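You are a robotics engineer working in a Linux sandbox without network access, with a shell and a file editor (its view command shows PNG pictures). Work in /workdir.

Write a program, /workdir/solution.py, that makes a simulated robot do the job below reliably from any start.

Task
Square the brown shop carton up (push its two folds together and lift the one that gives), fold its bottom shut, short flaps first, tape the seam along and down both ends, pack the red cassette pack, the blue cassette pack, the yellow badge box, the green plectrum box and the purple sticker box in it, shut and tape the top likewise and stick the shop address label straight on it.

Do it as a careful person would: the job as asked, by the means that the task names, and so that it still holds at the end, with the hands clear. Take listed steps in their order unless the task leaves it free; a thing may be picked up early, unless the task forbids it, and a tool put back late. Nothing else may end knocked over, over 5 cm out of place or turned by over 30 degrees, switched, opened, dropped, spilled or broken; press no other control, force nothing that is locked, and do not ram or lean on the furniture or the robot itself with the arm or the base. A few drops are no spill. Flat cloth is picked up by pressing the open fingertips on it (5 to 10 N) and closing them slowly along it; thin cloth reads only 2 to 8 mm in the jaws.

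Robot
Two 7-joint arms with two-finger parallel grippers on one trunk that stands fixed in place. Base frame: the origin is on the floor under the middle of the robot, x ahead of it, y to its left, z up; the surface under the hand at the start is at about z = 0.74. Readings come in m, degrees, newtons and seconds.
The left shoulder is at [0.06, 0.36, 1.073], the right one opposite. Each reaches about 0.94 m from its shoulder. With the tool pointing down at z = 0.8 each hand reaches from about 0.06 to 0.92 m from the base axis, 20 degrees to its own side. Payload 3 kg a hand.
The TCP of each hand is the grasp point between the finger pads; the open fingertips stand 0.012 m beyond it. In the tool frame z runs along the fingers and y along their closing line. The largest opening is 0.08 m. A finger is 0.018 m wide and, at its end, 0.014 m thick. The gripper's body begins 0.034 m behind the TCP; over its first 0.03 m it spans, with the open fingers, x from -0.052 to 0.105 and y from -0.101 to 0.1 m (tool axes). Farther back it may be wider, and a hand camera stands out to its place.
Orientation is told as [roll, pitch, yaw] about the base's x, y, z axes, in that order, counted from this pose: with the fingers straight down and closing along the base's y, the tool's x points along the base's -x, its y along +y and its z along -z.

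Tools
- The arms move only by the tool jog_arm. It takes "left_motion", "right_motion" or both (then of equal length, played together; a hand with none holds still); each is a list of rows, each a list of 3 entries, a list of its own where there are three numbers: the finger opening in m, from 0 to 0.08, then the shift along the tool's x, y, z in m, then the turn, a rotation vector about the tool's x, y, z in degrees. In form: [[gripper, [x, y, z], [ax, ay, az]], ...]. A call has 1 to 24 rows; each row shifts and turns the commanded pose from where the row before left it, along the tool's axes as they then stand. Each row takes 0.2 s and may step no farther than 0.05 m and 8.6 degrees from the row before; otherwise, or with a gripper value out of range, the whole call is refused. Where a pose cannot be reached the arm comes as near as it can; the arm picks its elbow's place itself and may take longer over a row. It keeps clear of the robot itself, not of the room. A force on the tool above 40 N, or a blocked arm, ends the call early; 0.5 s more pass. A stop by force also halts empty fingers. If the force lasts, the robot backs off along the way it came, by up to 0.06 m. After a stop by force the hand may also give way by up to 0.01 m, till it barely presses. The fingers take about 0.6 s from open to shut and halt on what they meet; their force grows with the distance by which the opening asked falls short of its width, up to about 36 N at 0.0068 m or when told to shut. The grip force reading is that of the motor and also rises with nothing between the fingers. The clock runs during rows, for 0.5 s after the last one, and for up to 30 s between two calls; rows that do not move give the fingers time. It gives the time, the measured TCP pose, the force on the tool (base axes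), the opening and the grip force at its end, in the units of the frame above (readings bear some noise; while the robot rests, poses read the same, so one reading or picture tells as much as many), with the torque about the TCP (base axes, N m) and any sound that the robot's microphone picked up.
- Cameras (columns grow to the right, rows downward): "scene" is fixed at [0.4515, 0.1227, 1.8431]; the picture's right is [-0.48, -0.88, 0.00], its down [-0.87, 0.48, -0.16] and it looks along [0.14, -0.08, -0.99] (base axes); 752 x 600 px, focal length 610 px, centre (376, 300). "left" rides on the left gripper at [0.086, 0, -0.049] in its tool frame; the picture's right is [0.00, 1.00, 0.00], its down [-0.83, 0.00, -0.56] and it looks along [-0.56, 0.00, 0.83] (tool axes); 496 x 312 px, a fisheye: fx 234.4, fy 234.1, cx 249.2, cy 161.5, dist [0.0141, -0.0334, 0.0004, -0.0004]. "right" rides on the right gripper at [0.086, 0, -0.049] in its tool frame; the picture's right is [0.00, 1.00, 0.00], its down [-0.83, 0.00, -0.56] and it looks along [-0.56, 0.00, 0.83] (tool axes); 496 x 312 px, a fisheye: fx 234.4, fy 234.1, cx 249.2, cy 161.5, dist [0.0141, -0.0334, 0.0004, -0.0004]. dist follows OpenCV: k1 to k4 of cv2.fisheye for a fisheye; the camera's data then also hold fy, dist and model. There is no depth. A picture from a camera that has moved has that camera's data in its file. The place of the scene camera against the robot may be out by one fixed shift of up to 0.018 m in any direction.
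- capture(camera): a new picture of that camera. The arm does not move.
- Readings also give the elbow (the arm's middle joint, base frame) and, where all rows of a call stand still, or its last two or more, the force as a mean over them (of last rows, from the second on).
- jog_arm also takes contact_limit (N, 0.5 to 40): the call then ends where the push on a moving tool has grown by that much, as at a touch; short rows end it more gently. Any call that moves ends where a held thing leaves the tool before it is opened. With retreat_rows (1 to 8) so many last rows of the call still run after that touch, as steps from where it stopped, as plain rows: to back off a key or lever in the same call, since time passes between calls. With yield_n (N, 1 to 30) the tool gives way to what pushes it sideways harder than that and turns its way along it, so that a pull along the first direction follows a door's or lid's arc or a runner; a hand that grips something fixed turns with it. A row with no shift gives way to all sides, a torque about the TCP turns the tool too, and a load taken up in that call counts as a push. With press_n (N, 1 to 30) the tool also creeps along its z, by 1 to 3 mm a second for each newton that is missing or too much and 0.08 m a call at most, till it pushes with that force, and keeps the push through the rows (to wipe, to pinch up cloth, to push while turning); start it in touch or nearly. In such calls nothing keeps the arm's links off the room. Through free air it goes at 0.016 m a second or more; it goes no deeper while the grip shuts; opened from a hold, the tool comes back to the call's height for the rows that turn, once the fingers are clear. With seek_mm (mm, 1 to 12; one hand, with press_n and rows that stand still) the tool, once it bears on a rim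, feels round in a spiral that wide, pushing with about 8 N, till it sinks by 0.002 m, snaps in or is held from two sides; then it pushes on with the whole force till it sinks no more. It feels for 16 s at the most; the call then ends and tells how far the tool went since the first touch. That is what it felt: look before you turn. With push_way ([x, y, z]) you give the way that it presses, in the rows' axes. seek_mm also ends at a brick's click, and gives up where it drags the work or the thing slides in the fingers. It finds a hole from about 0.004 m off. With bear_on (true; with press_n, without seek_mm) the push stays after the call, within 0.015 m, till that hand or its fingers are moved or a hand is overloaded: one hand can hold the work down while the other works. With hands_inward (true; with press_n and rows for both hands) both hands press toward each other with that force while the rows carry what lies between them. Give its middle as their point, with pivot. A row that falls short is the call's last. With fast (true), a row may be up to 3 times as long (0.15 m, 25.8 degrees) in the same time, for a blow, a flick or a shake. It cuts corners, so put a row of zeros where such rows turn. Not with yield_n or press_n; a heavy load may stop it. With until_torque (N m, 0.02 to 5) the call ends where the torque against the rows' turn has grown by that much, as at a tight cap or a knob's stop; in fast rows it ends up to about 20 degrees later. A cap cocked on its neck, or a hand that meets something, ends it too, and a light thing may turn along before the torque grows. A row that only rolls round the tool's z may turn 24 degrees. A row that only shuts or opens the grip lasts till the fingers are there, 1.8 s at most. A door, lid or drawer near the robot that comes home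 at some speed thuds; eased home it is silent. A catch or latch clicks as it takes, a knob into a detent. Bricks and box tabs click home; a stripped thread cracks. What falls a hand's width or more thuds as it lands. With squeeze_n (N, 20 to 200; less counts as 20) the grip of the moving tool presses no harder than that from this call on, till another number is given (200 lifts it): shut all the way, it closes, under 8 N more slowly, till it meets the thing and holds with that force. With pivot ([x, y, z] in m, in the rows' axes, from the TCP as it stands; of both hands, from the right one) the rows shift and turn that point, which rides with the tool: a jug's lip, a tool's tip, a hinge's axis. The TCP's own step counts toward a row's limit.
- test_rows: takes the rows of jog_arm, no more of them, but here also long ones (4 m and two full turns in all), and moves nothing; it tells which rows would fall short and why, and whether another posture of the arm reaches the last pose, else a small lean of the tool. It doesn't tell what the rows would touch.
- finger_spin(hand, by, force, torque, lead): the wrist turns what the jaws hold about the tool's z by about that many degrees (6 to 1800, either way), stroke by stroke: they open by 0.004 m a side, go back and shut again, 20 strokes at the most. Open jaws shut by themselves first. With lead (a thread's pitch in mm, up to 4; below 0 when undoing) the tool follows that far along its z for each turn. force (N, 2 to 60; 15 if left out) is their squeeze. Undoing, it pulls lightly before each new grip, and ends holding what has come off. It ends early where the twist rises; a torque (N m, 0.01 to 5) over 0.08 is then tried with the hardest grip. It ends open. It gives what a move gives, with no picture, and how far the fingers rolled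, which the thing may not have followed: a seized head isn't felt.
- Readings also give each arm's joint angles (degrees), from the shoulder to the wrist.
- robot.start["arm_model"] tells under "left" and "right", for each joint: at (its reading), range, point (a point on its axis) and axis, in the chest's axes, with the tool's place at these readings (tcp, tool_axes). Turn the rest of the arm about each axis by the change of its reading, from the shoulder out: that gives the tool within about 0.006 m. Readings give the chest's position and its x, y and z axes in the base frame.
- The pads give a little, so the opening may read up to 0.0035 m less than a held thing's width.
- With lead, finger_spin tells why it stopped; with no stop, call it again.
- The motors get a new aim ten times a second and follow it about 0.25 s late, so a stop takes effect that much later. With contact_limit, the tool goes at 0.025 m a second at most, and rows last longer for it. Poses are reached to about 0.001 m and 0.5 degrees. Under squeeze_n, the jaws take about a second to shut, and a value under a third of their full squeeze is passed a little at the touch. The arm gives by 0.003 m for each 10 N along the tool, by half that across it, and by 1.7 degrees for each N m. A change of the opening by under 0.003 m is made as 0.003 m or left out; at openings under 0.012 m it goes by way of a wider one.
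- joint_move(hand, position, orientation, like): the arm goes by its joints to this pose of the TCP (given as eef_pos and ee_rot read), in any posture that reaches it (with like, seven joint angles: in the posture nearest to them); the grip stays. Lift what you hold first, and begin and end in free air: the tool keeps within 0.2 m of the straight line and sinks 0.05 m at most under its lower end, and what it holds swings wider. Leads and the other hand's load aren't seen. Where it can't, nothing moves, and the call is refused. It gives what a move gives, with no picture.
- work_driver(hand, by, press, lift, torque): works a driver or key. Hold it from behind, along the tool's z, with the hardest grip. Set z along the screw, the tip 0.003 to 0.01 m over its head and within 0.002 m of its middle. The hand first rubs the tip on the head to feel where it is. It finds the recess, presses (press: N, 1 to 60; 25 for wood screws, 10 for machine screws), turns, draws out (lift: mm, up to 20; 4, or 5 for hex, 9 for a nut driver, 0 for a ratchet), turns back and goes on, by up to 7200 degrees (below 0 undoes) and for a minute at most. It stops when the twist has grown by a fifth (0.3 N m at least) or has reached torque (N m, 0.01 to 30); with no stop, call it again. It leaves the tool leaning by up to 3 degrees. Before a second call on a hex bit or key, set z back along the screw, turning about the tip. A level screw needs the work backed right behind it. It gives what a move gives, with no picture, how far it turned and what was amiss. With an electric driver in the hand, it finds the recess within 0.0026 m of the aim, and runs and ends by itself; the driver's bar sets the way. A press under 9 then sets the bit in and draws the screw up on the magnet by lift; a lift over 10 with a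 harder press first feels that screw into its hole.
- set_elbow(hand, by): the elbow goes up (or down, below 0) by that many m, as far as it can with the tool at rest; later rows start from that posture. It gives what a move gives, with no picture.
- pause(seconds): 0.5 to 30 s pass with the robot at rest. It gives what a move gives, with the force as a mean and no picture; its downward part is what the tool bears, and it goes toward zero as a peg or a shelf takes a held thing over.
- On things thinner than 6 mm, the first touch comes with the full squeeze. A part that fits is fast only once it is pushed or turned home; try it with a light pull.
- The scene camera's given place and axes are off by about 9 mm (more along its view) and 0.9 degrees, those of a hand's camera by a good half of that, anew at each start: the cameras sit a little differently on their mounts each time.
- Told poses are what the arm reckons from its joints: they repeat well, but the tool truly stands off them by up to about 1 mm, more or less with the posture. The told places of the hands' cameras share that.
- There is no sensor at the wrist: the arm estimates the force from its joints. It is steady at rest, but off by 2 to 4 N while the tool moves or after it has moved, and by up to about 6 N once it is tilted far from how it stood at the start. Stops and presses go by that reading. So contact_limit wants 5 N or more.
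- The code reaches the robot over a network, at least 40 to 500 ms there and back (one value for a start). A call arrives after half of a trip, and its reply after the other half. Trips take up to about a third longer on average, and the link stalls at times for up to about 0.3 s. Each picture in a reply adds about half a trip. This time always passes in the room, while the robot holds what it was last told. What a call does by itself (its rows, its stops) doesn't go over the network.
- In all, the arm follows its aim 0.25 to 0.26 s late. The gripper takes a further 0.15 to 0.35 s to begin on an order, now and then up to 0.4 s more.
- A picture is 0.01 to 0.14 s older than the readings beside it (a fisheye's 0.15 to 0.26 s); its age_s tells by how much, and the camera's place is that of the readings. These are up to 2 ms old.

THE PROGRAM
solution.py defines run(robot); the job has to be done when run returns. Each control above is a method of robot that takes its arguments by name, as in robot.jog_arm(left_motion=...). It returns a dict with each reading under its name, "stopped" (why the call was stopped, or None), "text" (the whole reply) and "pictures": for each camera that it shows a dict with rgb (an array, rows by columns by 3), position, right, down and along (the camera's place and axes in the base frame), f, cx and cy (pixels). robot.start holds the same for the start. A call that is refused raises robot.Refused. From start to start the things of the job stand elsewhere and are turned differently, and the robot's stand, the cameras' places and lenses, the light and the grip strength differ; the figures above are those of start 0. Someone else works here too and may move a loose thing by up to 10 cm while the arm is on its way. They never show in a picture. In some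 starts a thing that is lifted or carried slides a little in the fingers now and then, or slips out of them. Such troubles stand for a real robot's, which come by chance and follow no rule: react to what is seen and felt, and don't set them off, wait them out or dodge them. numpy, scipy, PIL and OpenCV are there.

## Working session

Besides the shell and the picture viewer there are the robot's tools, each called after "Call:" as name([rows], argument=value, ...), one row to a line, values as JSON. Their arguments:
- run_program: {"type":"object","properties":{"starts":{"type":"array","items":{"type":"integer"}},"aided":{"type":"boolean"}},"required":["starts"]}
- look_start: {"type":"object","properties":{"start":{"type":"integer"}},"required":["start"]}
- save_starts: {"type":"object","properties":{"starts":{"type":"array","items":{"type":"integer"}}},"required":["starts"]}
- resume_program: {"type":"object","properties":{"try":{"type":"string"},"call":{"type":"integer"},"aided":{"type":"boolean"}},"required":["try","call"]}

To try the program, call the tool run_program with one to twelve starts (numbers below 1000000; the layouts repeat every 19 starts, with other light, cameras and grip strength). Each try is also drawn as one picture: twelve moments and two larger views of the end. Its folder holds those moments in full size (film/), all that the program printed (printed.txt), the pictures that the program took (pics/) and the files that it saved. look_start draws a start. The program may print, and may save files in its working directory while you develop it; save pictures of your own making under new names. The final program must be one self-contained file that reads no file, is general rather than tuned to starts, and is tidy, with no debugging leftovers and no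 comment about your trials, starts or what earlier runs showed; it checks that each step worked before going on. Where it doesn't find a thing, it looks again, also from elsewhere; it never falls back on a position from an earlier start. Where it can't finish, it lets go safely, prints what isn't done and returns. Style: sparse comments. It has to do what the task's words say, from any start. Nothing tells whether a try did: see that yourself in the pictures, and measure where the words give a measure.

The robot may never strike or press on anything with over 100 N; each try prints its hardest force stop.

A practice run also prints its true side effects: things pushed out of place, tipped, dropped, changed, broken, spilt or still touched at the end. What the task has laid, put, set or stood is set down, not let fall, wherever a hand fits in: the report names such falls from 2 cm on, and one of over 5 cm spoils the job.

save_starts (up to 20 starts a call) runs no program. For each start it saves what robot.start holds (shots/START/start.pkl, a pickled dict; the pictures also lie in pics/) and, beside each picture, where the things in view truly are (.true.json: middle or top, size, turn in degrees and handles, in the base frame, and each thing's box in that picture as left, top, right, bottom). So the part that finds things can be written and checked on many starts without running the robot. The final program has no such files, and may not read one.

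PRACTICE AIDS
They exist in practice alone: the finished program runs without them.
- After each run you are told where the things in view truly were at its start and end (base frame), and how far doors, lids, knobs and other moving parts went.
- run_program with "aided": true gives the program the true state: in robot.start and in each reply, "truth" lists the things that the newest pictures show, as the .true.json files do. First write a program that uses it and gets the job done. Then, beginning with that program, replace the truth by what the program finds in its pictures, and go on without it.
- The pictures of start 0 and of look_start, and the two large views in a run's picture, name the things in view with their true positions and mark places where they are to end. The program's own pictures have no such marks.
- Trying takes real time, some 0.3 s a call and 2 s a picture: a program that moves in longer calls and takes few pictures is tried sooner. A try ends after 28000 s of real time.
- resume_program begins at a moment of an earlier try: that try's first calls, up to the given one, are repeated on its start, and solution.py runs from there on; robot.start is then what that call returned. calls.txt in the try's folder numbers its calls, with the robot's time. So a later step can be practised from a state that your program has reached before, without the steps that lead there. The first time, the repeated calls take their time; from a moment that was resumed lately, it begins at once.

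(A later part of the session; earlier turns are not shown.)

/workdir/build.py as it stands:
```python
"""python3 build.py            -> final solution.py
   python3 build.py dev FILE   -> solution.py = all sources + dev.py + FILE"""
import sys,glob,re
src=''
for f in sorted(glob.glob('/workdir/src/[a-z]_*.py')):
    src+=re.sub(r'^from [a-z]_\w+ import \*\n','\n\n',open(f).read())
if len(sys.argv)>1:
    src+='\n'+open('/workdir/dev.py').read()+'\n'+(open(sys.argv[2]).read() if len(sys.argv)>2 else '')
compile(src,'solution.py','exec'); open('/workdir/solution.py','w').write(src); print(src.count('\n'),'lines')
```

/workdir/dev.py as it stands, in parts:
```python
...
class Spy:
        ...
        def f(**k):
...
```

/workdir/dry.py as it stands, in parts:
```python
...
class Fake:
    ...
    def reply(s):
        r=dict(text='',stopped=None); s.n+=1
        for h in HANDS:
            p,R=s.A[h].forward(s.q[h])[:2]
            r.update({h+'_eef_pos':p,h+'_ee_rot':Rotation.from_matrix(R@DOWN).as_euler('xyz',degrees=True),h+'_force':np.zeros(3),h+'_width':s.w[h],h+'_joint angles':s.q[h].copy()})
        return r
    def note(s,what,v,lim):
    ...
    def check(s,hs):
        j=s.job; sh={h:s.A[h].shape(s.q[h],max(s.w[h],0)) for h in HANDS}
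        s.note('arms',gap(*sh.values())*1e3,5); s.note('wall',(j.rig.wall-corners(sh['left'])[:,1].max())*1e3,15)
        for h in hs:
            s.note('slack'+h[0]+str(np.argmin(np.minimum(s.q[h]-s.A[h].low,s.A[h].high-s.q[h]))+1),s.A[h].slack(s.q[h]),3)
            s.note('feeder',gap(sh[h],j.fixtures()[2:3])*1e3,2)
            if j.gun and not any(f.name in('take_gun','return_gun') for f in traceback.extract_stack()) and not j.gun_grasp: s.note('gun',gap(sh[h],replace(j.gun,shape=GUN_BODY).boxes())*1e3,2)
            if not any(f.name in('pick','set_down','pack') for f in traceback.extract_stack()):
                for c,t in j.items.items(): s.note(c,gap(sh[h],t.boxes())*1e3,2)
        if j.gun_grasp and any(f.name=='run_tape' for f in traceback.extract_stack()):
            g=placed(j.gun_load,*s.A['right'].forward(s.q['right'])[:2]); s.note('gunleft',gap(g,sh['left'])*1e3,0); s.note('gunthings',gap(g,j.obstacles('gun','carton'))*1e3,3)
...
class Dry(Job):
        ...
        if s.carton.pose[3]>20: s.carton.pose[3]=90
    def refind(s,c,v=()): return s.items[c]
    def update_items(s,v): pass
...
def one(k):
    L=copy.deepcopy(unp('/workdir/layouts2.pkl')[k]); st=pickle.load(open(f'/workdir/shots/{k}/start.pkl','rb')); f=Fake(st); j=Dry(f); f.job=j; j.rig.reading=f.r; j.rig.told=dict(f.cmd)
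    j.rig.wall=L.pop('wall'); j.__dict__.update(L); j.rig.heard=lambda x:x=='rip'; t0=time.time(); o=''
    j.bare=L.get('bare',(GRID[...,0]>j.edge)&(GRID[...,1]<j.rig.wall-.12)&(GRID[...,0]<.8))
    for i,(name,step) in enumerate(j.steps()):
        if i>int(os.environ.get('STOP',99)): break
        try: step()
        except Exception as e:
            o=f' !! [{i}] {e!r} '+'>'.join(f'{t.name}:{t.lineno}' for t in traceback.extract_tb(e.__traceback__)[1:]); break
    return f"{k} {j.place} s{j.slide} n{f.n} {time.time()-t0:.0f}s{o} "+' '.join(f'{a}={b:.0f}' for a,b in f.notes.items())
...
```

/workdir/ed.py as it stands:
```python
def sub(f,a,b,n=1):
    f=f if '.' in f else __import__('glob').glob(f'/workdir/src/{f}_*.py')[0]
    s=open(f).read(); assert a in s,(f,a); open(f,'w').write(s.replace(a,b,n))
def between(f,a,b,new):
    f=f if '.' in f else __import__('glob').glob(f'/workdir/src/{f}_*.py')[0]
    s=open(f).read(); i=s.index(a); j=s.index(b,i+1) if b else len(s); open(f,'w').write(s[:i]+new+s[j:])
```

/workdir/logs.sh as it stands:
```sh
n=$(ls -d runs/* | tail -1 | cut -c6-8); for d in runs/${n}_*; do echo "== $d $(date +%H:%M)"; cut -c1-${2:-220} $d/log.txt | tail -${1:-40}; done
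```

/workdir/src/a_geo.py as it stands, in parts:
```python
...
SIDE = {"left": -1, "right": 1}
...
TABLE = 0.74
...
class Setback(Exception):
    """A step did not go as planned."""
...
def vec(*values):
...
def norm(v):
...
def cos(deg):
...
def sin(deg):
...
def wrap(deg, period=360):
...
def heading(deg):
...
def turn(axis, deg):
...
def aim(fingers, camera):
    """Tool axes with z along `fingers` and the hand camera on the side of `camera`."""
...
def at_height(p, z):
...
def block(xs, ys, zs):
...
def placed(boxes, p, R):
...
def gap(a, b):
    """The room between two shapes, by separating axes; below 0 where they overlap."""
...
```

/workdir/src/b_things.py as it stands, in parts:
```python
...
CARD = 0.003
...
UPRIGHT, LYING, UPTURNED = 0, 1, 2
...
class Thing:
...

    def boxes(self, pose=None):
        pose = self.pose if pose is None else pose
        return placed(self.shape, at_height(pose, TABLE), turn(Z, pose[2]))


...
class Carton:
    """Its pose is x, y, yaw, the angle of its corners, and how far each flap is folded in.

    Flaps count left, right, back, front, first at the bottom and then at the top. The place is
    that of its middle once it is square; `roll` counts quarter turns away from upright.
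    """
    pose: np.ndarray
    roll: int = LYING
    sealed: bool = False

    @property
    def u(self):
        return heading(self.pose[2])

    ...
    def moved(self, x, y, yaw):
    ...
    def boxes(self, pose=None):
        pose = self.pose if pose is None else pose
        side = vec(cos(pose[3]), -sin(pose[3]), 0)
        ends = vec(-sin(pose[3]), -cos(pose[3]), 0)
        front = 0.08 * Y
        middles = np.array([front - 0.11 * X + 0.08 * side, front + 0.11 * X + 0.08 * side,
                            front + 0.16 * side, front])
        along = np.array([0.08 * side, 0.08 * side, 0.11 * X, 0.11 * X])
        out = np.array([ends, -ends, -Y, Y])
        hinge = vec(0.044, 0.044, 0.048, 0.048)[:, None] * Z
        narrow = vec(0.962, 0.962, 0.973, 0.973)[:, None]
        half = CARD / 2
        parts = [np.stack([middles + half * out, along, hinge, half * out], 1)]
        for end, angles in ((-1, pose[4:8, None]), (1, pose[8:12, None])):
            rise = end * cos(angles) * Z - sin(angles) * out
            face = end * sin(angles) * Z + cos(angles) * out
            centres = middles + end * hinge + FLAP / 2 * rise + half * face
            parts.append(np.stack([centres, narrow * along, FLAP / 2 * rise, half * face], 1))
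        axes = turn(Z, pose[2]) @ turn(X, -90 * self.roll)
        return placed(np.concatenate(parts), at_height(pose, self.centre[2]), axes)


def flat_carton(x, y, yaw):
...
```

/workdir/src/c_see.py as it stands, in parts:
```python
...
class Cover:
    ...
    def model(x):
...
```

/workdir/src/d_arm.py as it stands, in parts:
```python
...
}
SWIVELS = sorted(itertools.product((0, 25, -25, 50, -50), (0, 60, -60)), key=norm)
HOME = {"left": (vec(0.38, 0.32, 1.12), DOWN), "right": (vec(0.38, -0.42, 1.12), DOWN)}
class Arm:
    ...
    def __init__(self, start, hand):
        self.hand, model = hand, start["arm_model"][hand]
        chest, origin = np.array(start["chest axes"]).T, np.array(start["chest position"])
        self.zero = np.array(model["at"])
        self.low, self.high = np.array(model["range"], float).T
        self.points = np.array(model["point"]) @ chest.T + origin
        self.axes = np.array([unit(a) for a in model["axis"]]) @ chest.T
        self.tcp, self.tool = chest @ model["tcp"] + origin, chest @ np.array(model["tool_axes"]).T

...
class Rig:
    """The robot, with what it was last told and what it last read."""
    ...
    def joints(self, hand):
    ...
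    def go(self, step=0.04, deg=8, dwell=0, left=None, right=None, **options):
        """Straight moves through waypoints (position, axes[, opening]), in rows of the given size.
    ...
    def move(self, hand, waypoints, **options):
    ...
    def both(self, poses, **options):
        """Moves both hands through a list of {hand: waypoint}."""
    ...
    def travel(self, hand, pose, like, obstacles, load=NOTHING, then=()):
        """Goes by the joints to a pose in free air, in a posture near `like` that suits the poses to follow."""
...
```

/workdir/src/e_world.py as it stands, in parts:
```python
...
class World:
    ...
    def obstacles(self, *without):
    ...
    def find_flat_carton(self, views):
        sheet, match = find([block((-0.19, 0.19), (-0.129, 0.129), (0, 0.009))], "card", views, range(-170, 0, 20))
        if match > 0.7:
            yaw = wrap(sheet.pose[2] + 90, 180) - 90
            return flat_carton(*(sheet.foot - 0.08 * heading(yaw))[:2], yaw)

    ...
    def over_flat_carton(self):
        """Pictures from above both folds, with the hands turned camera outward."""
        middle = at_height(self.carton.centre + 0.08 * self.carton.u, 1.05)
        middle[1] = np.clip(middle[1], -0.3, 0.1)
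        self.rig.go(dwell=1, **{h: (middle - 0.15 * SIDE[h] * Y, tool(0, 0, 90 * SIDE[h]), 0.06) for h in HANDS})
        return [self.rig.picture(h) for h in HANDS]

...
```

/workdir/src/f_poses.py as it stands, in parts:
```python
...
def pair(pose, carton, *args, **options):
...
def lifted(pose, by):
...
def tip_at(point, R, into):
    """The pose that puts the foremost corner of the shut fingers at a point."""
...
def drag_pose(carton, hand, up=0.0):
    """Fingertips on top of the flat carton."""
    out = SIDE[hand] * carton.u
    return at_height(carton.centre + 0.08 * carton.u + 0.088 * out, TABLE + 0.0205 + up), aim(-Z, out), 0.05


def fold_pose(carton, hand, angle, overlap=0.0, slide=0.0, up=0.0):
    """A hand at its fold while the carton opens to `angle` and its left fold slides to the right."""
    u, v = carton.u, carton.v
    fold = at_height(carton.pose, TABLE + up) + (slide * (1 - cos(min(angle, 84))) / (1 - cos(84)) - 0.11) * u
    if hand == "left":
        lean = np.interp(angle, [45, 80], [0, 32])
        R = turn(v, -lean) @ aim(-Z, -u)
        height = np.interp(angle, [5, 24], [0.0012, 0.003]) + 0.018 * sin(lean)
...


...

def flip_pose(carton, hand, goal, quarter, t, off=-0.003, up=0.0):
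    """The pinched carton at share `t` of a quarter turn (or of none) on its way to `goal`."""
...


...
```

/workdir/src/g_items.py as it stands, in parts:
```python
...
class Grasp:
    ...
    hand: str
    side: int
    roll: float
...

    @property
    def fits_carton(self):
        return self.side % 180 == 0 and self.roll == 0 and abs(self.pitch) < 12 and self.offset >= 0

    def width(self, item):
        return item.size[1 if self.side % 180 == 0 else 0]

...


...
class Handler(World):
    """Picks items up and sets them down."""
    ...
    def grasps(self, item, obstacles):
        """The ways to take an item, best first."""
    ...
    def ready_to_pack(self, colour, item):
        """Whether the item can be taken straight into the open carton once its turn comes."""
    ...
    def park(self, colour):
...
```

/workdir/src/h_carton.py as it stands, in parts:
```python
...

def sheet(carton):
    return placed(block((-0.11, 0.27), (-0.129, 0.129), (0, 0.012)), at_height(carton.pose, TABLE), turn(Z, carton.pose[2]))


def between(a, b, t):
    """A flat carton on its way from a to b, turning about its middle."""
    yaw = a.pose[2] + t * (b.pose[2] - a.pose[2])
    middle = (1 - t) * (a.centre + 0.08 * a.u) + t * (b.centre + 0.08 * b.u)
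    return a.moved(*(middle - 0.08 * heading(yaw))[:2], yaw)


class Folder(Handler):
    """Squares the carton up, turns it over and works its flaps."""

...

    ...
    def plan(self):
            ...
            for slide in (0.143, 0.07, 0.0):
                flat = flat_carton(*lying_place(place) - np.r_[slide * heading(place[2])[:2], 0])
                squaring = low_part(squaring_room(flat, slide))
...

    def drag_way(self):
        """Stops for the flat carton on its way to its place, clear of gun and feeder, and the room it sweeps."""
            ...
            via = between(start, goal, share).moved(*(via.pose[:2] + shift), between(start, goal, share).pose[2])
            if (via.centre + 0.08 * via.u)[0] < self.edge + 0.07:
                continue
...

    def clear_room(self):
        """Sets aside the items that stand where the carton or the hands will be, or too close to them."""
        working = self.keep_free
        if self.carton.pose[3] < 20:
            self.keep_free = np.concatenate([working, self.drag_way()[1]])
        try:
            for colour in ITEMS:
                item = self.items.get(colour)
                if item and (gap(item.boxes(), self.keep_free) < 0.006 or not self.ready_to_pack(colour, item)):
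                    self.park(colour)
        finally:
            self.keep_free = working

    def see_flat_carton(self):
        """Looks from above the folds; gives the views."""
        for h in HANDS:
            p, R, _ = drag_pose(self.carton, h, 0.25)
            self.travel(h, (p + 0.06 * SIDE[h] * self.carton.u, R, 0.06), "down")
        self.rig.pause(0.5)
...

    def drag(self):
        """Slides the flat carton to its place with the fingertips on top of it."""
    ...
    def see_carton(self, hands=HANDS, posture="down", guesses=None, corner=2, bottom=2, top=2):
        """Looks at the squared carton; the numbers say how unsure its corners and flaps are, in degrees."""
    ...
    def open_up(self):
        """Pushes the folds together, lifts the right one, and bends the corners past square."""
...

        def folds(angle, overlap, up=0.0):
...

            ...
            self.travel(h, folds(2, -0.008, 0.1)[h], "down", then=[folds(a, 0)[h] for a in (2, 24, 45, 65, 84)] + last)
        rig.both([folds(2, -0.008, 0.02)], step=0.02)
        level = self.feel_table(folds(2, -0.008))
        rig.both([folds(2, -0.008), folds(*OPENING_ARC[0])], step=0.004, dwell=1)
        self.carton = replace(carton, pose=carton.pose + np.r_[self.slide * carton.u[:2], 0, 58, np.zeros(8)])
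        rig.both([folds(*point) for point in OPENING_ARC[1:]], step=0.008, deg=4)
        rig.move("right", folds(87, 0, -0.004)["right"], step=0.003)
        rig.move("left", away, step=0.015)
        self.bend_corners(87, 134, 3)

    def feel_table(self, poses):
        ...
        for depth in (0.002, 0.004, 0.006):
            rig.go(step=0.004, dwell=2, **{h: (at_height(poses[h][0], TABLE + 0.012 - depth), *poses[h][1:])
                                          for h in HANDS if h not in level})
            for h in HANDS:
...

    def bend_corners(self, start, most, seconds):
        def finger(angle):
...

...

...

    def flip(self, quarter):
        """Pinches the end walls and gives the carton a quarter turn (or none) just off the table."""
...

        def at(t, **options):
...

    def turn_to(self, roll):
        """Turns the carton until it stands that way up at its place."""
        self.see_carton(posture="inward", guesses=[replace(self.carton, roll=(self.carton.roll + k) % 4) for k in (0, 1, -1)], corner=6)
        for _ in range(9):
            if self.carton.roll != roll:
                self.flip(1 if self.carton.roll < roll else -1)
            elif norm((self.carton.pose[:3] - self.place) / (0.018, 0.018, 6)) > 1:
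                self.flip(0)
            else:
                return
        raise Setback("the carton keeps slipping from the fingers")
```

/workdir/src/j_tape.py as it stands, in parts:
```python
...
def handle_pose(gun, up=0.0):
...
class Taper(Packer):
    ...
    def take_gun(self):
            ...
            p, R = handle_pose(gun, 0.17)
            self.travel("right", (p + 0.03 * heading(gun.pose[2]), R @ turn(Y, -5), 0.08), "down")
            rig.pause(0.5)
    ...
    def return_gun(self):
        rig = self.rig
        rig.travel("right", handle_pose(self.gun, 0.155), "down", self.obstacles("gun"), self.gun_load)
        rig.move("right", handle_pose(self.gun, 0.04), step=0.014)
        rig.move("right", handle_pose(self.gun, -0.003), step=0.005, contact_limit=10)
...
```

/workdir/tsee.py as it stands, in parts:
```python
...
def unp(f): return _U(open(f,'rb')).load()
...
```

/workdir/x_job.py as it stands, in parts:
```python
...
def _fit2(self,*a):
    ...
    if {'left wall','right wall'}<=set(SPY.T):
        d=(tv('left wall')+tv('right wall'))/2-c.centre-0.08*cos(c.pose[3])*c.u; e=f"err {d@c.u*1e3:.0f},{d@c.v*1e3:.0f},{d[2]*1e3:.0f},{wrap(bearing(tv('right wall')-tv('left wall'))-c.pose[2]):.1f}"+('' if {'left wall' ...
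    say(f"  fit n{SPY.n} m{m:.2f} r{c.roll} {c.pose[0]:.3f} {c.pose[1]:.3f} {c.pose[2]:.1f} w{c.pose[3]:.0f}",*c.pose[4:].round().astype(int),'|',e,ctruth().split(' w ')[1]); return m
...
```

Call:
resume_program(try="084_start4", call=80, aided=true)

```text
start 4: the program ran to its end; ended at 136 s after 7 calls; force stops 1, the hardest at 40 N; side effects: none; picture: runs/089_start4/film.png
truly, at the start (base frame, m): brown shop carton middle [0.47, -0.081, 0.742], turned -88.0 degrees; red cassette pack middle [0.516, 0.155, 0.775], turned -113.0 degrees; brown shop carton inside top [0.428, -0.083, 0.823], turned -88.0 degrees; blue cassette pack middle [0.498, 0.314, 0.775], turned 127.0 degrees; yellow badge box middle [0.755, -0.036, 0.757], turned -106.0 degrees; green plectrum box middle [0.762, 0.224, 0.753], turned 164.0 degrees; purple sticker box middle [0.728, -0.178, 0.755], turned -155.0 degrees; shop address label middle [0.645, 0.118, 0.815], turned -90.0 degrees; brown shop carton back top flap middle [0.563, -0.239, 0.751], turned to 0.0 degrees (shut 90.0, open 0.0); brown shop carton right top flap middle [0.56, -0.269, 0.745], turned to -0.0 degrees (shut 90.0, open 0.0); brown shop carton back wall middle [0.474, -0.241, 0.751], turned to 178.0 degrees (shut 90.0, open 0.0); label feeder middle [0.671, 0.118, 0.777], turned -90.0 degrees; brown shop carton right wall middle [0.475, -0.272, 0.745], turned to 2.0 degrees (shut 90.0, open 0.0); brown shop carton front top flap middle [0.559, -0.079, 0.742], turned to 0.0 degrees (shut 90.0, open 0.0); brown shop carton left top flap middle [0.554, -0.049, 0.748], turned to 0.0 degrees (shut 90.0, open 0.0); red tape gun middle [0.636, -0.452, 0.769], turned 12.0 degrees
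truly, at the end (base frame, m): brown shop carton middle [0.427, 0.061, 0.742], turned -90.0 degrees; red cassette pack middle [0.648, 0.29, 0.775], turned -180.0 degrees; brown shop carton inside top [0.385, 0.061, 0.823], turned -90.0 degrees; blue cassette pack middle [0.498, 0.314, 0.775], turned 127.0 degrees; yellow badge box middle [0.755, -0.036, 0.757], turned -106.0 degrees; green plectrum box middle [0.769, 0.31, 0.753], turned 179.0 degrees; purple sticker box middle [0.728, -0.178, 0.755], turned -155.0 degrees; shop address label middle [0.645, 0.118, 0.815], turned -90.0 degrees; brown shop carton right wall middle [0.426, -0.129, 0.745], turned to 2.0 degrees (shut 90.0, open 0.0); brown shop carton left wall middle [0.427, 0.091, 0.748], turned to 2.0 degrees (shut 90.0, open 0.0); brown shop carton back wall middle [0.426, -0.099, 0.751], turned to 178.0 degrees (shut 90.0, open 0.0); brown shop carton right bottom flap middle [0.341, -0.129, 0.745], turned to 0.0 degrees (shut 90.0, open 0.0); brown shop carton right top flap middle [0.511, -0.13, 0.745], turned to -0.0 degrees (shut 90.0, open 0.0); brown shop carton left top flap middle [0.512, 0.09, 0.748], turned to 0.0 degrees (shut 90.0, open 0.0); brown shop carton left bottom flap middle [0.342, 0.091, 0.748], turned to 0.0 degrees (shut 90.0, open 0.0); brown shop carton back bottom flap middle [0.337, -0.099, 0.751], turned to 0.0 degrees (shut 90.0, open 0.0)
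truly, parts that move: brown shop carton back top flap turns from 90 (shut) to 0 (open) degrees: 0 at the start, 0 to 0 on the way, 0 at the end; brown shop carton right top flap turns from 90 (shut) to 0 (open) degrees: -0 at the start, -0 to -0 on the way, -0 at the end; brown shop carton back wall turns from 90 (shut) to 0 (open) degrees: 178 at the start, 178 to 178 on the way, 178 at the end; brown shop carton right wall turns from 90 (shut) to 0 (open) degrees: 2 at the start, 2 to 2 on the way, 2 at the end; brown shop carton front top flap turns from 90 (shut) to 0 (open) degrees: 0 at the start, 0 to 0 on the way, 0 at the end; brown shop carton left top flap turns from 90 (shut) to 0 (open) degrees: 0 at the start, 0 to 0 on the way, 0 at the end; brown shop carton left wall turns from 90 (shut) to 0 (open) degrees: 2 at the start, 2 to 2 on the way, 2 at the end; brown shop carton left bottom flap turns from 90 (shut) to 0 (open) degrees: 0 at the start, 0 to 0 on the way, 0 at the end
```

```bash
cd /workdir; ./logs.sh 70 200
```

```text
== runs/089_start4 03:28
[2] square the carton up n80 t123 cpu0
   STOP 87 stopped in row 7 (left hand): the force on the tool passed its limit at 40 N (the readings are from after the stop); the
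   .87 gap263 y0.43 L 428 189 752 F1,0,0 q43,24,-11,150,32,8,-89 R 425 -225 752 F-0,1,-0 q18,22,1,154,-4,4,-66 
  !! n87 Setback('stopped in row 7 (left hand): the force on the tool passed its limit at 40 N (the readings are from after the stop); the commanded pose is now the measured one') open_up:1552>g:2061>
```

```bash
cd /workdir; python3 - <<'E'
from ed import *
sub('h','''        rig.both([folds(2, -0.008, 0.02)], step=0.02)
''','''        rig.both([folds(2, -0.008, 0.02)], step=0.02)
        rig.both([folds(2, -0.008, 0.003)], step=0.004)
''')
sub('h','''            rig.go(step=0.004, dwell=2, **{h: (at_height(poses[h][0], TABLE + 0.012 - depth), *poses[h][1:])
                                          for h in HANDS if h not in level})''','''            lower = {h: (at_height(poses[h][0], TABLE + 0.012 - depth), *poses[h][1:]) for h in HANDS if h not in level}
            rig.go(step=0.001, dwell=2, **lower)''')
E
python3 build.py dev x_job.py
```

```text
2111 lines
```

Call:
resume_program(try="084_start4", call=80, aided=true)

```text
start 4: the program ran to its end; ended at 461 s after 151 calls; force stops 0; side effects: shop carton back is still touched; picture: runs/090_start4/film.png
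truly, at the start (base frame, m): brown shop carton middle [0.47, -0.081, 0.742], turned -88.0 degrees; red cassette pack middle [0.516, 0.155, 0.775], turned -113.0 degrees; brown shop carton inside top [0.428, -0.083, 0.823], turned -88.0 degrees; blue cassette pack middle [0.498, 0.314, 0.775], turned 127.0 degrees; yellow badge box middle [0.755, -0.036, 0.757], turned -106.0 degrees; green plectrum box middle [0.762, 0.224, 0.753], turned 164.0 degrees; purple sticker box middle [0.728, -0.178, 0.755], turned -155.0 degrees; shop address label middle [0.645, 0.118, 0.815], turned -90.0 degrees; brown shop carton back top flap middle [0.563, -0.239, 0.751], turned to 0.0 degrees (shut 90.0, open 0.0); brown shop carton right top flap middle [0.56, -0.269, 0.745], turned to -0.0 degrees (shut 90.0, open 0.0); brown shop carton back wall middle [0.474, -0.241, 0.751], turned to 178.0 degrees (shut 90.0, open 0.0); label feeder middle [0.671, 0.118, 0.777], turned -90.0 degrees; brown shop carton right wall middle [0.475, -0.272, 0.745], turned to 2.0 degrees (shut 90.0, open 0.0); brown shop carton front top flap middle [0.559, -0.079, 0.742], turned to 0.0 degrees (shut 90.0, open 0.0); brown shop carton left top flap middle [0.554, -0.049, 0.748], turned to 0.0 degrees (shut 90.0, open 0.0); red tape gun middle [0.636, -0.452, 0.769], turned 12.0 degrees
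truly, at the end (base frame, m): brown shop carton middle [0.428, -0.075, 0.742], turned -90.0 degrees; red cassette pack middle [0.648, 0.29, 0.775], turned -180.0 degrees; brown shop carton inside top [0.386, -0.074, 0.824], turned -90.0 degrees; blue cassette pack middle [0.498, 0.314, 0.775], turned 127.0 degrees; yellow badge box middle [0.755, -0.036, 0.757], turned -106.0 degrees; green plectrum box middle [0.769, 0.31, 0.753], turned 179.0 degrees; purple sticker box middle [0.728, -0.178, 0.755], turned -155.0 degrees; shop address label middle [0.645, 0.118, 0.815], turned -90.0 degrees; brown shop carton right wall middle [0.427, -0.193, 0.823], turned to 85.2 degrees (shut 90.0, open 0.0); brown shop carton right bottom flap middle [0.342, -0.192, 0.823], turned to 0.0 degrees (shut 90.0, open 0.0); brown shop carton right top flap middle [0.512, -0.194, 0.823], turned to 0.0 degrees (shut 90.0, open 0.0); brown shop carton back wall middle [0.427, -0.088, 0.905], turned to 94.8 degrees (shut 90.0, open 0.0); brown shop carton left wall middle [0.428, 0.031, 0.824], turned to 85.2 degrees (shut 90.0, open 0.0); brown shop carton back bottom flap middle [0.339, -0.087, 0.905], turned to 0.1 degrees (shut 90.0, open 0.0); brown shop carton back top flap middle [0.516, -0.088, 0.905], turned to 0.1 degrees (shut 90.0, open 0.0); brown shop carton left bottom flap middle [0.343, 0.031, 0.824], turned to 0.0 degrees (shut 90.0, open 0.0)
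truly, parts that move: brown shop carton back top flap turns from 90 (shut) to 0 (open) degrees: 0 at the start, 0 to 0.1 on the way, 0.1 at the end; brown shop carton right top flap turns from 90 (shut) to 0 (open) degrees: -0 at the start, -0 to -0 on the way, 0 at the end; brown shop carton back wall turns from 90 (shut) to 0 (open) degrees: 178 at the start, 45 to 178 on the way, 94.8 at the end; brown shop carton right wall turns from 90 (shut) to 0 (open) degrees: 2 at the start, 2 to 135 on the way, 85.2 at the end; brown shop carton front top flap turns from 90 (shut) to 0 (open) degrees: 0 at the start, 0 to 0.1 on the way, 0.1 at the end; brown shop carton left top flap turns from 90 (shut) to 0 (open) degrees: 0 at the start, 0 to 0 on the way, 0 at the end; brown shop carton left wall turns from 90 (shut) to 0 (open) degrees: 2 at the start, 2 to 135 on the way, 85.2 at the end; brown shop carton left bottom flap turns from 90 (shut) to 0 (open) degrees: 0 at the start, 0 to 0 on the way, 0 at the end
```

```bash
cd /workdir; ./logs.sh 70 200
```

```text
== runs/090_start4 03:35
[2] square the carton up n80 t123 cpu0
  feel_table n88 {'left': -0.0, 'right': 0.0003}
top134 [135.0, 126.2, 117.9, 109.9, 101.7, 93.5, 85.4, 77.4, 73.8, 73.7]
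 wait n109 [73.7, 73.7, 73.7]
top134 [135.0, 126.1, 118.1, 109.9, 101.8, 93.8, 85.8, 80.1, 80.0]
 wait n124 [80.0, 80.0, 80.0]
top95 [100.9, 92.2, 84.1, 80.0, 79.4]
 wait n135 [79.4, 79.4, 79.4]
top100 [104.0, 91.5, 83.6, 80.1, 80.0]
 wait n146 [80.0, 80.0, 80.0]
top110 [112.7, 101.7, 93.4, 85.4, 79.7, 79.7]
 wait n158 [79.7, 79.7, 79.7]
top134 [135.0, 126.5, 118.0, 109.8, 101.2, 93.2, 84.8, 80.5, 80.3]
 wait n173 [80.3, 80.3, 80.3]
top134 [135.0, 126.6, 118.3, 110.5, 102.3, 93.9, 86.2, 79.9, 79.9]
 wait n188 [79.9, 79.9, 79.9]
top134 [135.0, 126.8, 118.8, 110.7, 102.7, 94.7, 86.7, 80.1, 79.3, 78.5]
 wait n204 [78.5, 78.5, 78.5]
held86 [102.5] [89.1]
 wait n212 [88.6, 88.6, 88.6]
held90 [105.1] [88.8]
 wait n221 [88.6, 88.6, 88.6]
held94 [105.0] [89.1]
 wait n230 [88.6, 88.6, 88.6]
  !! n231 KeyError() open_up:1559>bend:20
```

```bash
cd /workdir
python3 - <<'E'
from ed import *
sub('b','''    Flaps count left, right, back, front, first at the bottom and then at the top. The place is
    that of its middle once it is square; `roll` counts quarter turns away from upright.
''','''    Flaps count left, right, back, front, first at the bottom and then at the top; `roll` counts
    quarter turns away from upright.
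''')
between('b','''    @property
    def centre(self):''','''    @property
    def flaps''','''    @property
    def centre(self):
        return self.middle(self.pose)

''')
between('b','''    def boxes(self, pose=None):
        pose = self.pose if pose is None else pose
        side =''','''        along = np.array(''','''    def opened(self, angle, slide=0.0):
        """The lying carton with its corners at another angle; the wall on the table slides to the right."""
        shift = (slide + 0.08 * (cos(angle) - cos(self.pose[3]))) * self.u[:2]
        return replace(self, pose=np.r_[self.pose[:2] + shift, self.pose[2], angle, self.pose[4:]])

    def middle(self, pose):
        standing = 0.05 if self.sealed and self.roll == UPRIGHT else 0.128
        return at_height(pose, TABLE + (CARD + 0.08 * sin(pose[3]) if self.roll % 2 else standing))

    def boxes(self, pose=None):
        pose = self.pose if pose is None else pose
        side = vec(cos(pose[3]), -sin(pose[3]), 0)
        ends = vec(-sin(pose[3]), -cos(pose[3]), 0)
        middles = np.array([-0.11 * X, 0.11 * X, 0.08 * side, -0.08 * side])
''')
sub('b','at_height(pose, self.centre[2]), axes)','self.middle(pose), axes)')
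sub('e','''            yaw = wrap(sheet.pose[2] + 90, 180) - 90
            return flat_carton(*(sheet.foot - 0.08 * heading(yaw))[:2], yaw)''','''            return flat_carton(*sheet.pose[:2], wrap(sheet.pose[2] + 90, 180) - 90)''')
sub('e','at_height(self.carton.centre + 0.08 * self.carton.u, 1.05)','at_height(self.carton.centre, 1.05)')
sub('f','carton.centre + 0.08 * carton.u + 0.088 * out','carton.centre + 0.088 * out')
sub('f','''    fold = at_height(carton.pose, TABLE + up) + (slide * (1 - cos(min(angle, 84))) / (1 - cos(84)) - 0.11) * u
''','''    slid = slide * (1 - cos(min(angle, 84))) / (1 - cos(84))
    fold = at_height(carton.pose, TABLE + up) + (slid - 0.11 - 0.08 * cos(carton.pose[3])) * u
''')
sub('f','''def flip_pose(''','''def shear_pose(carton, hand, angle, off=0.0):
    """Shut fingers by a sharp corner of the upturned carton, as its corners open to `angle`."""
    u, v = SIDE[hand] * carton.u, SIDE[hand] * carton.v
    along, out = cos(angle) * u + sin(angle) * v, sin(angle) * u - cos(angle) * v
    R = aim(0.1 * carton.v - cos(25) * carton.u * SIDE[hand] - sin(25) * Z, Z)
    return tip_at(carton.centre + 0.11 * u + 0.052 * along + (CARD + off) * out, R, -out)


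def flip_pose(''')
between('h','def sheet(carton):','class Folder','''def sheet(carton):
    return placed(block((-0.19, 0.19), (-0.129, 0.129), (0, 0.012)), at_height(carton.pose, TABLE), turn(Z, carton.pose[2]))


def between(a, b, t):
    return a.moved(*(a.pose + t * (b.pose - a.pose))[:3])


''')
sub('h','np.r_[slide * heading(place[2])[:2], 0])','np.r_[(slide - 0.08) * heading(place[2])[:2], 0])')
sub('h','if (via.centre + 0.08 * via.u)[0] < self.edge + 0.07:','if via.pose[0] < self.edge + 0.07:')
sub('h','''        self.carton = replace(carton, pose=carton.pose + np.r_[self.slide * carton.u[:2], 0, 58, np.zeros(8)])
''','''        self.carton = carton.opened(60, self.slide)
''')
sub('h','self.bend_corners(87, 134, 3)','self.bend_corners(87)')
between('h','    def bend_corners(','    def flip(self','''    def bend_corners(self, start):
        """Bends the corners well past square, from where they spring back to it."""
        angles = [*np.linspace(start, 134, 12), 134, 134, *np.linspace(134, 104, 7)]
        self.rig.move("right", [fold_pose(self.carton, "right", a, up=-0.002) for a in angles], step=0.01)
        self.rig.shift("right", 0.05 * self.carton.u + 0.06 * Z, step=0.012)
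        self.carton = self.carton.opened(88)

    def square(self):
        if self.carton.pose[3] < 20:
            self.drag()
            self.open_up()
        for _ in range(4):
            self.see_carton(corner=30)
            angle = self.carton.pose[3]
            if abs(angle - 90) < 9:
                return
            if angle < 20:
                raise Setback("the carton has fallen flat again")
            start = fold_pose(self.carton, "right", angle, -0.008, up=-0.002)
            then = [start, *(fold_pose(self.carton, "right", a) for a in (90, 134))]
            self.travel("right", (start[0] + 0.05 * Z + 0.02 * self.carton.u, *start[1:]), "down", then=then)
            self.rig.move("right", start, step=0.01)
            self.bend_corners(angle)
        raise Setback("the carton does not stay square")

    def true_up(self):
        """Pushes the sharp corners of the upturned carton together."""
        rig, carton = self.rig, self.carton
        start = carton.pose[3]
        rig.both([{h: lifted(shear_pose(carton, h, start, 0.05), up) for h in HANDS} for up in (0.08, 0)], deg=7)
        rig.both([pair(shear_pose, carton, start, off) for off in (0.012, -0.001)], step=0.006, dwell=1)
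        rig.both([pair(shear_pose, carton, a, -0.002) for a in np.linspace(start, 108, 9)], step=0.003, dwell=2)
        rig.both([pair(shear_pose, carton, a) for a in np.linspace(108, 95, 5)], step=0.003)
        rig.both([pair(shear_pose, carton, 95, 0.04)], step=0.008)
        carton.pose[3] = 88
        rig.both([pair(look_pose, carton, "inward")], step=0.03, deg=6)
        self.see_carton(posture="inward", corner=10)

''')
between('h','    def turn_to(','','''    def turn_to(self, roll):
        """Turns the carton until it stands that way up at its place, with its corners square."""
        guesses = [replace(self.carton, roll=(self.carton.roll + k) % 4) for k in (0, 1, -1)]
        self.see_carton(posture="inward", guesses=guesses, corner=6)
        pushes = 0
        for _ in range(12):
            skew = 0 if self.carton.sealed else 90 - self.carton.pose[3]
            if self.carton.roll == LYING and skew > 12:
                self.square()
                self.see_carton(posture="inward")
            elif self.carton.roll != roll:
                self.flip(1 if self.carton.roll < roll else -1)
            elif skew > 2.5 + 2.5 * pushes:
                self.true_up()
                pushes += 1
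            elif norm((self.carton.pose[:3] - self.place) / (0.018, 0.018, 6)) > 1:
                self.flip(0)
            else:
                return
        raise Setback("the carton keeps slipping from the fingers")
''')
sub('x_job.py','-c.centre-0.08*cos(c.pose[3])*c.u','-c.centre')
sub('dry.py',"    j.bare=L.get(","    j.carton.pose[:2]+=0.08*j.carton.u[:2]\n    j.bare=L.get(")
sub('i','''        for h in HANDS:
            self.travel(h, at(start, off=off, up=0.11)[h], "down")
''','''        for h in HANDS:
            then = [at(angle)[h] for angle in np.linspace(start, most, 4)] + [at(end, up=0.13)[h]]
            self.travel(h, at(start, off=off, up=0.11)[h], "down", then=then)
''')
E
grep -n "0.08 \*" src/[efghij]_*.py | head -20; W=300 python3 dry.py 5 12 16 9
```

```text
src/f_poses.py:34:    fold = at_height(carton.pose, TABLE + up) + (slid - 0.11 - 0.08 * cos(carton.pose[3])) * u
src/f_poses.py:89:    point = c + along * u + 0.08 * v + 0.048 * Z + radius * (cos(angle) * Z - sin(angle) * v)
src/f_poses.py:99:    hinge = carton.centre + (0.08 * out + 0.048 * Z + 0.025 * end if long else 0.11 * out + 0.044 * Z)
src/f_poses.py:104:    point = hinge + (0.08 * rise + 0.018 * R[:, 2] if R[:, 2] @ face > 0 else 0.062 * rise) + 0.0015 * face
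src/i_flaps.py:65:        rig.shift("right", 0.08 * carton.u + 0.15 * Z)
5 [  0.44  -0.06 -90.  ] s0.0 n487 8s arms@see_flat_carton>T=-35 arms@tape>run_tape=-34 arms@bend_flaps>T=-5 arms@spread_flaps>bend_flaps=-9
12 [  0.455  -0.06  -90.   ] s0.0 n477 8s arms@tape>run_tape=-45 arms@bend_flaps>T=-4 arms@spread_flaps>bend_flaps=-9
16 [  0.455  -0.04  -90.   ] s0.07 n468 8s arms@tape>run_tape=-35 arms@bend_flaps>T=-4 arms@spread_flaps>bend_flaps=-9
9 [  0.47  -0.06 -90.  ] s0.07 n492 7s arms@drag=-28 arms@tape>run_tape=-33 arms@bend_flaps>T=-4 arms@spread_flaps>bend_flaps=-8
```

```bash
cd /workdir; python3 - <<'E'
from ed import *
sub('dry.py',"        s.note('arms',gap(*sh.values())*1e3,5);","""        if os.environ.get('V') and gap(*sh.values())<-.005:
            N='slab bump cam wrist f f f f upper elbow fore plate link7'.split(); g,a,b=min((gap(sh['left'][[a]],sh['right'][[b]]),a,b) for a in range(13) for b in range(13))
            print(s.n,[f'{f.name}:{f.lineno}' for f in traceback.extract_stack() if '/src/' in f.filename and 'd_arm' not in f.filename][-1],f'{g*1e3:.0f} L{N[a]} R{N[b]}',s.q['left'].round(),s.q['right'].round())
        s.note('arms',gap(*sh.values())*1e3,5);""")
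E
V=1 python3 dry.py 9 | awk '{k=$2 $4 $5; if(!(k in m)||$3<m[k]){m[k]=$3;l[k]=$0}} END{for(k in l)print l[k]}' | sort -n | cut -c1-170; V=1 STOP=1 python3 dry.py 5 | cut -c1-170; grep -n "def tape2" -A42 ex.py | cut -c1-230
```

```text
76 drag:110 -28 Llink7 Rplate [ 32.  65.  21.  61. -23.  58. -17.] [   5.   35.   -5.  115.    5.   31. -112.]
77 drag:111 -28 Llink7 Rplate [ 33.  68.  21.  59. -23.  57. -17.] [   5.   38.   -4.  114.    5.   28. -112.]
78 drag:112 -23 Llink7 Rplate [ 30.  59.  21.  77. -25.  48. -15.] [   8.   34.   -4.  123.    6.   23. -108.]
203 run_tape:115 -27 Lfore Rfore [ 27.  25.  25. 108. -13.  50. -32.] [  34.   30.   41.  107. -100.   93. -107.]
204 run_tape:116 -28 Lfore Rfore [ 27.  26.  24. 108. -14.  49. -32.] [  34.   30.   41.  107. -100.   93. -107.]
205 run_tape:119 -30 Lfore Rfore [ 27.  26.  24. 108. -14.  49. -32.] [  37.   35.   40.  101. -101.   96. -114.]
207 run_tape:120 -24 Lfore Rfore [ 27.  26.  24. 108. -14.  49. -32.] [  43.   44.   36.   94. -105.  100. -121.]
208 run_tape:124 -24 Lfore Rfore [ 27.  26.  24. 108. -14.  49. -32.] [  44.   45.   36.   94. -105.  101. -120.]
212 run_tape:128 -28 Lfore Rfore [ 27.  26.  24. 108. -14.  49. -32.] [  34.   35.   41.  106. -102.   92.  -99.]
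218 run_tape:131 -33 Lfore Rfore [ 27.  26.  24. 108. -14.  49. -32.] [  34.   34.   42.  104. -101.   91.  -96.]
270 bend_flaps:92 -8 Lwrist Rplate [ 19.   8.  28. 142.  -2.  15. -43.] [ 20.  13.   7. 127.  22.  43. -78.]
56 travel:36 -35 Lslab Rplate [ 16.  14.  29. 112.  -8.  56. -52.] [  15.   32.    4.  108.   -9.   32. -154.]
57 travel:36 -35 Lslab Rplate [ 16.  14.  29. 112.  -8.  56. -52.] [  15.   32.    4.  108.   -9.   32. -154.]
57 travel:36 -35 Lslab Rplate [ 16.  14.  29. 112.  -8.  56. -52.] [  15.   32.    4.  108.   -9.   32. -154.]
58 travel:36 -15 Lwrist Rplate [ 16.  14.  29. 112.  -8.  56. -52.] [  14.   23.    2.  116.   -8.   35. -141.]
5 [  0.44  -0.06 -90.  ] s0.0 n70 2s arms@see_flat_carton>T=-35
126:def tape2(b,c,u,st):
127-    v=np.cross(Z,u); G=lambda s,h,phi:gun_pose(c+s*u+h*Z,u,phi); ph=8; K=lambda *a,**k:roll(c,u,*a,**k)
128-    b.jm('right',*G(0.14,0.12,ph),like=[20,-42,3,164,-146,37,-34])
129-    b.go(right=[G(0.14,0.0,ph)],step=0.02)
130-    b.go(right=[K(-0.048,ph)],step=0.006,tail=2); st('touch')
131-    b.go(right=[K(0,ph)],step=0.004); st('wall')
132-    b.go(right=[K(k,ph,least=0) for k in np.linspace(0,1,9)[1:]]+[K(1.05,ph)],step=0.004); st('corner')
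133-    b.go(right=[K(1.3,ph)],step=0.006,tail=2); st('top')
134-    p,R=b.cmd['left']; RV=frame(-Z,x=-u); park=c-0.36*u+0.36*Z+0.1*v
135-    b.go(left=[(p+0.03*Z,R),(p+0.1*Z-0.2*u,RV),(park,RV,0.07)],step=0.03); st('left away')
136-    b.go(right=[K(k,I(k,[1.3,1.95],[8,55])) for k in np.linspace(1.3,1.95,24)],step=0.01,tail=2); st('along')
137-    top=c+0.063*Z+0.06*u
138-    b.go(left=[(top+0.28*Z+0.03*v,RV),(top+0.008*Z,RV)]); b.go(left=(top-0.008*Z,RV),step=0.004,tail=2); st('hold')
139-    b.go(right=[K(2,57),K(2.1,58,f=2,least=0)]+[K(k,I(k,[2,3],[57,70]),f=0,least=-1,gap=0.002) for k in (2.3,2.5,2.75,3)]+[K(3.008,70,f=0,least=-1,gap=0.002)],step=0.004,tail=1); st('round')
140-    b.go(right=K(3.008,70,f=6.5),step=0.003,tail=1); st('in')
141-    for k in (3.014,3.02,3.03,3.04,3.052): b.go(right=K(k,70,f=6.5),step=0.004,tail=1); st(f'down{k}')
142-    for ph in [55,48,42,38,34]:
143-        b.go(right=G(-0.121,-0.005,ph),step=0.005,deg=3,tail=2); st(f'ph{ph}')
144-        if 'snap' in b.r['text']: break
145-    b.go(right=G(-0.16,0.01,50),step=0.01); st('off')
146-    b.go(left=[(top+0.28*Z+0.03*v,RV),(park,RV)])
147-    b.go(right=[G(-0.16,0.12,45),G(0.1,0.12,20)]); st('back')
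148-def ends(b,c,u):
149-    v=np.cross(Z,u); o=[]
150-    for h,s,lk in (('right',1,[25,-1,-1,131,0,50,-66]),('left',-1,[7,14,32,114,-9,55,-46])):
151-        b.jm(h,c+0.2*s*u+0.14*Z,frame(-Z-0.15*s*u,x=s*u),like=lk); k=b.cap(h)
152-        a=ortho(k,c+0.113*s*u-0.09*v+0.06*Z,v,-Z,0.18,0.12,0.0004); a3=ortho(k,c-0.09*v+0.05*Z,v,s*u,0.18,0.12,0.0004)
153-        o.append(np.vstack([a3,np.clip(cv2.GaussianBlur(a,(0,0),1.5)*3.,0,255).astype(np.uint8)]))
154-        b.go(**{h:(c+0.3*s*u+0.25*Z,None)})
155-    save('/workdir/v/a.png',np.hstack(o))
156-from kin import Arm
157-def glide(b,h,p,R,like,n=None):
158-    """straight in joint space, in short joint moves"""
159-    ar=Arm(b.robot.start if 'arm_model' in b.robot.start else pickle.load(open('/workdir/shots/17/start.pkl','rb')),h)
160-    q0=np.radians(b.r[h+'_joint angles']); q1,e=ar.ik(p,R,np.radians(like),n=60,push=0.3); n=n or int(np.abs(q1-q0).max()/0.8)+1
161-    for k in range(1,n):
162-        q=q0+(q1-q0)*k/n; t,M=ar.fk(q)[:2]; say('  via',t.round(3),M[:,2].round(2),np.degrees(q).round()); b.jm(h,t,M,like=np.degrees(q)); say('     got',b.r[h+'_joint angles'])
163-    b.jm(h,p,R,like=np.degrees(q1))
```

```bash
cd /workdir; python3 - <<'E'
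from tsee import *
L=unp('layouts2.pkl')
for k in (7,15,13,18,14):
    l=L[k]; print(k,'edge %.2f wall %.2f'%(l['edge'],l['wall']),'carton',l['carton'].pose[:3],'gun',l['gun'].pose,'label',l['label'].pose); print('   ',{c:t.pose.round(2).tolist() for c,t in l['items'].items()})
E
cat > dbg.py <<'E'
from dry import *
import dry
k=int(sys.argv[1])
_as=Rig.astray
def a2(s,h):
    r=_as(s,h)
    if r: print('astray',h,s.pose(h)[0],s.told[h][0],s.told[h][1][:,2],s.joints(h).round())
    return r
Rig.astray=a2
_p=Handler.reach_for
def p2(s,c,g): print(c,g); return _p(s,c,g)
Handler.reach_for=p2
print(one(k)[:300])
E
for k in 13 18 14; do STOP=4 python3 dbg.py $k; done
```

```text
7 edge 0.22 wall 0.54 carton [  0.41  -0.12 -90.  ] gun [ 0.458 -0.541 10.   ] label [0.605 0.07  0.   ]
    {'red': [0.38, 0.25, -92.0], 'blue': [0.29, 0.22, -2.0], 'yellow': [0.63, -0.07, 113.0], 'green': [0.49, 0.08, -88.0], 'purple': [0.59, -0.16, 114.0]}
15 edge 0.22 wall 0.56 carton [  0.41  -0.12 -90.  ] gun [ 0.458 -0.541 10.   ] label [0.605 0.07  0.   ]
    {'red': [0.31, 0.12, 175.0], 'blue': [0.29, 0.22, 144.0], 'yellow': [0.6, 0.2, -25.0], 'green': [0.52, 0.04, 63.0], 'purple': [0.66, -0.22, 6.0]}
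13 edge 0.42 wall 0.61 carton [  0.597  -0.05  -81.   ] gun [ 0.651 -0.547  6.991] label [ 0.838  0.134 -1.   ]
    {'red': [0.62, 0.17, 114.0], 'blue': [0.59, 0.39, 82.0], 'yellow': [0.82, 0.01, 50.0], 'green': [0.77, 0.29, 145.0], 'purple': [0.9, -0.29, 70.0]}
18 edge 0.42 wall 0.56 carton [  0.581  -0.147 -86.   ] gun [ 0.757 -0.561 25.289] label [ 0.724  0.118 -8.   ]
    {'red': [0.59, 0.09, 123.0], 'blue': [0.52, 0.27, -96.0], 'yellow': [0.81, -0.04, -174.0], 'green': [0.65, 0.26, -8.0], 'purple': [0.8, -0.3, -85.0]}
14 edge 0.27 wall 0.62 carton [  0.401   0.042 -88.   ] gun [ 0.519 -0.302  8.   ] label [0.675 0.131 5.   ]
    {'red': [0.52, 0.31, 162.0], 'blue': [0.35, 0.21, 160.0], 'yellow': [0.71, 0.26, 138.0], 'green': [0.62, 0.42, -77.0], 'purple': [0.69, -0.16, -146.0]}
red Grasp(hand='left', side=180, roll=0, pitch=0, offset=0.29)
purple Grasp(hand='right', side=180, roll=9, pitch=0, offset=0.29)
astray right [ 0.885 -0.305  0.769] [ 0.891 -0.304  0.768] [ 0.147 -0.054 -0.988] [  5.  81.  -2.  33.  -3.  58. -64.]
13 [  0.53  -0.06 -90.  ] s0.143 n35 2s !! [1] Setback('the right hand fell short') <lambda>:9>drag:102>clear_room:84>park:163>pick:102>p2:11>reach_for:89>move:206>go:192 
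red Grasp(hand='left', side=180, roll=0, pitch=0, offset=0.29)
yellow Grasp(hand='right', side=270, roll=0, pitch=9, offset=0.29)
astray right [ 0.803 -0.045  0.774] [ 0.814 -0.042  0.772] [-0.016  0.156 -0.988] [ 21.  77.   0.  38.   9.  63. 101.]
18 [  0.53  -0.1  -90.  ] s0.07 n33 1s !! [1] Setback('the right hand fell short') <lambda>:9>drag:102>clear_room:84>park:163>pick:102>p2:11>reach_for:89>move:206>go:192 
red Grasp(hand='left', side=0, roll=0, pitch=0, offset=0.29)
blue Grasp(hand='left', side=0, roll=0, pitch=0, offset=0.29)
yellow Grasp(hand='left', side=180, roll=-9, pitch=0, offset=-0.1)
astray right [ 0.464 -0.335  0.873] [ 0.454 -0.338  0.819] [ 0.306  0.043 -0.951] [ 68.  -1. -69. 166. -14.  -6.   5.]
14 [  0.44   0.02 -90.  ] s0.143 n177 5s !! [4] Setback('the right hand fell short') close_end:153>tape:138>take_gun:42>move:206>go:192 arms@square>open_up=-11
```

```bash
cd /workdir; python3 - <<'E'
from ed import *
between('h','    def clear_room(self):','    def see_flat_carton','''    def clear_room(self):
        """Sets aside the items that stand where the carton or the hands will be, or too close to them."""
        def misplaced(colour):
            item = self.items[colour]
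            return gap(item.boxes(), self.keep_free) < 0.006 or not self.ready_to_pack(colour, item)

        working = self.keep_free
        if self.carton.pose[3] < 20:
            self.keep_free = np.concatenate([working, self.drag_way()[1]])
        try:
            for _ in range(10):
                colour = next(filter(misplaced, self.items), None)
                if colour:
                    self.park(self.loosest(colour))
        finally:
            self.keep_free = working

''')
sub('g','''    def refind(''','''    def loosest(self, colour):
        """The item itself if the fingers get around it, or else its nearest neighbour that they do."""
        shape = self.items[colour].boxes()
        order = sorted(self.items, key=lambda c: gap(self.items[c].boxes(), shape))
        return next((c for c in order if next(self.grasps(self.items[c], self.obstacles(c)), None)), colour)

    def refind(''')
sub('d','''        self.low, self.high = np.array(model["range"], float).T
''','''        self.low, self.high = np.array(model["range"], float).T
        self.low[3] = LEAST_ELBOW_BEND
''')
sub('d','SWIVELS =','LEAST_ELBOW_BEND = 41\nSWIVELS =')
sub('j','''R @ turn(Y, -5), 0.08), "down")''','''R @ turn(Y, -5), 0.08), "down", then=[handle_pose(gun)])''')
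sub('j','self.obstacles("gun"), self.gun_load)\n        rig.move("right", handle_pose(self.gun, 0.04)','self.obstacles("gun"), self.gun_load, [handle_pose(self.gun)])\n        rig.move("right", handle_pose(self.gun, 0.04)')
import pickle
st=pickle.load(open('shots/0/start.pkl','rb'))
for h in('left','right'): print(st['arm_model'][h]['range'])
E
W=300 python3 dry.py 7 15 13 18 14 6| sed 's/arms@[a-z_>T]*=-[0-9]*//g'
```

```text
[[-164.0, 164.0], [-99.0, 99.0], [-164.0, 164.0], [6.0, 174.0], [-164.0, 164.0], [-33.0, 179.0], [-209.0, 119.0]]
[[-164.0, 164.0], [-99.0, 99.0], [-164.0, 164.0], [6.0, 174.0], [-164.0, 164.0], [-33.0, 179.0], [-209.0, 119.0]]
7 [  0.44  -0.14 -83.  ] s0.07 n674 28s !! [10] Setback('the fingers do not get around the green plectrum box') <lambda>:15>pack:128>pick:111 wall@square>open_up=7 wall@open_up>bend_corners=7 wall@see_carton>T=7  
15 [  0.455  -0.14  -83.   ] s0.143 n500 15s  arms@tape>run_tape=4   slackr5@tape>run_tape=-3
13 [  0.53  -0.06 -90.  ] s0.143 n33 4s !! [1] Setback('there is no free place on the table') <lambda>:9>drag:106>clear_room:88>park:170>parking_spot:155 
18 [  0.53  -0.1  -90.  ] s0.07 n481 10s arms@drag=3  slackl4@tape>run_tape=-77 gunleft@tape>run_tape=-23  
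14 [  0.44   0.02 -90.  ] s0.143 n493 11s   gun@turn_to>flip=-8 arms@bend_flaps>T=3 arms@spread_flaps>bend_flaps=0
6 [  0.44  -0.08 -90.  ] s0.143 n486 13s !! [12] Setback('no free way for the right arm') close_end:153>tape:145>return_gun:55>travel:261>route:248     slackr4@tape>run_tape=1
```

```bash
cd /workdir; echo "CFG.update(stop=5,tries=1)" > cfg.py; rm -f states/*; python3 build.py dev x_job.py
```

```text
2155 lines
```

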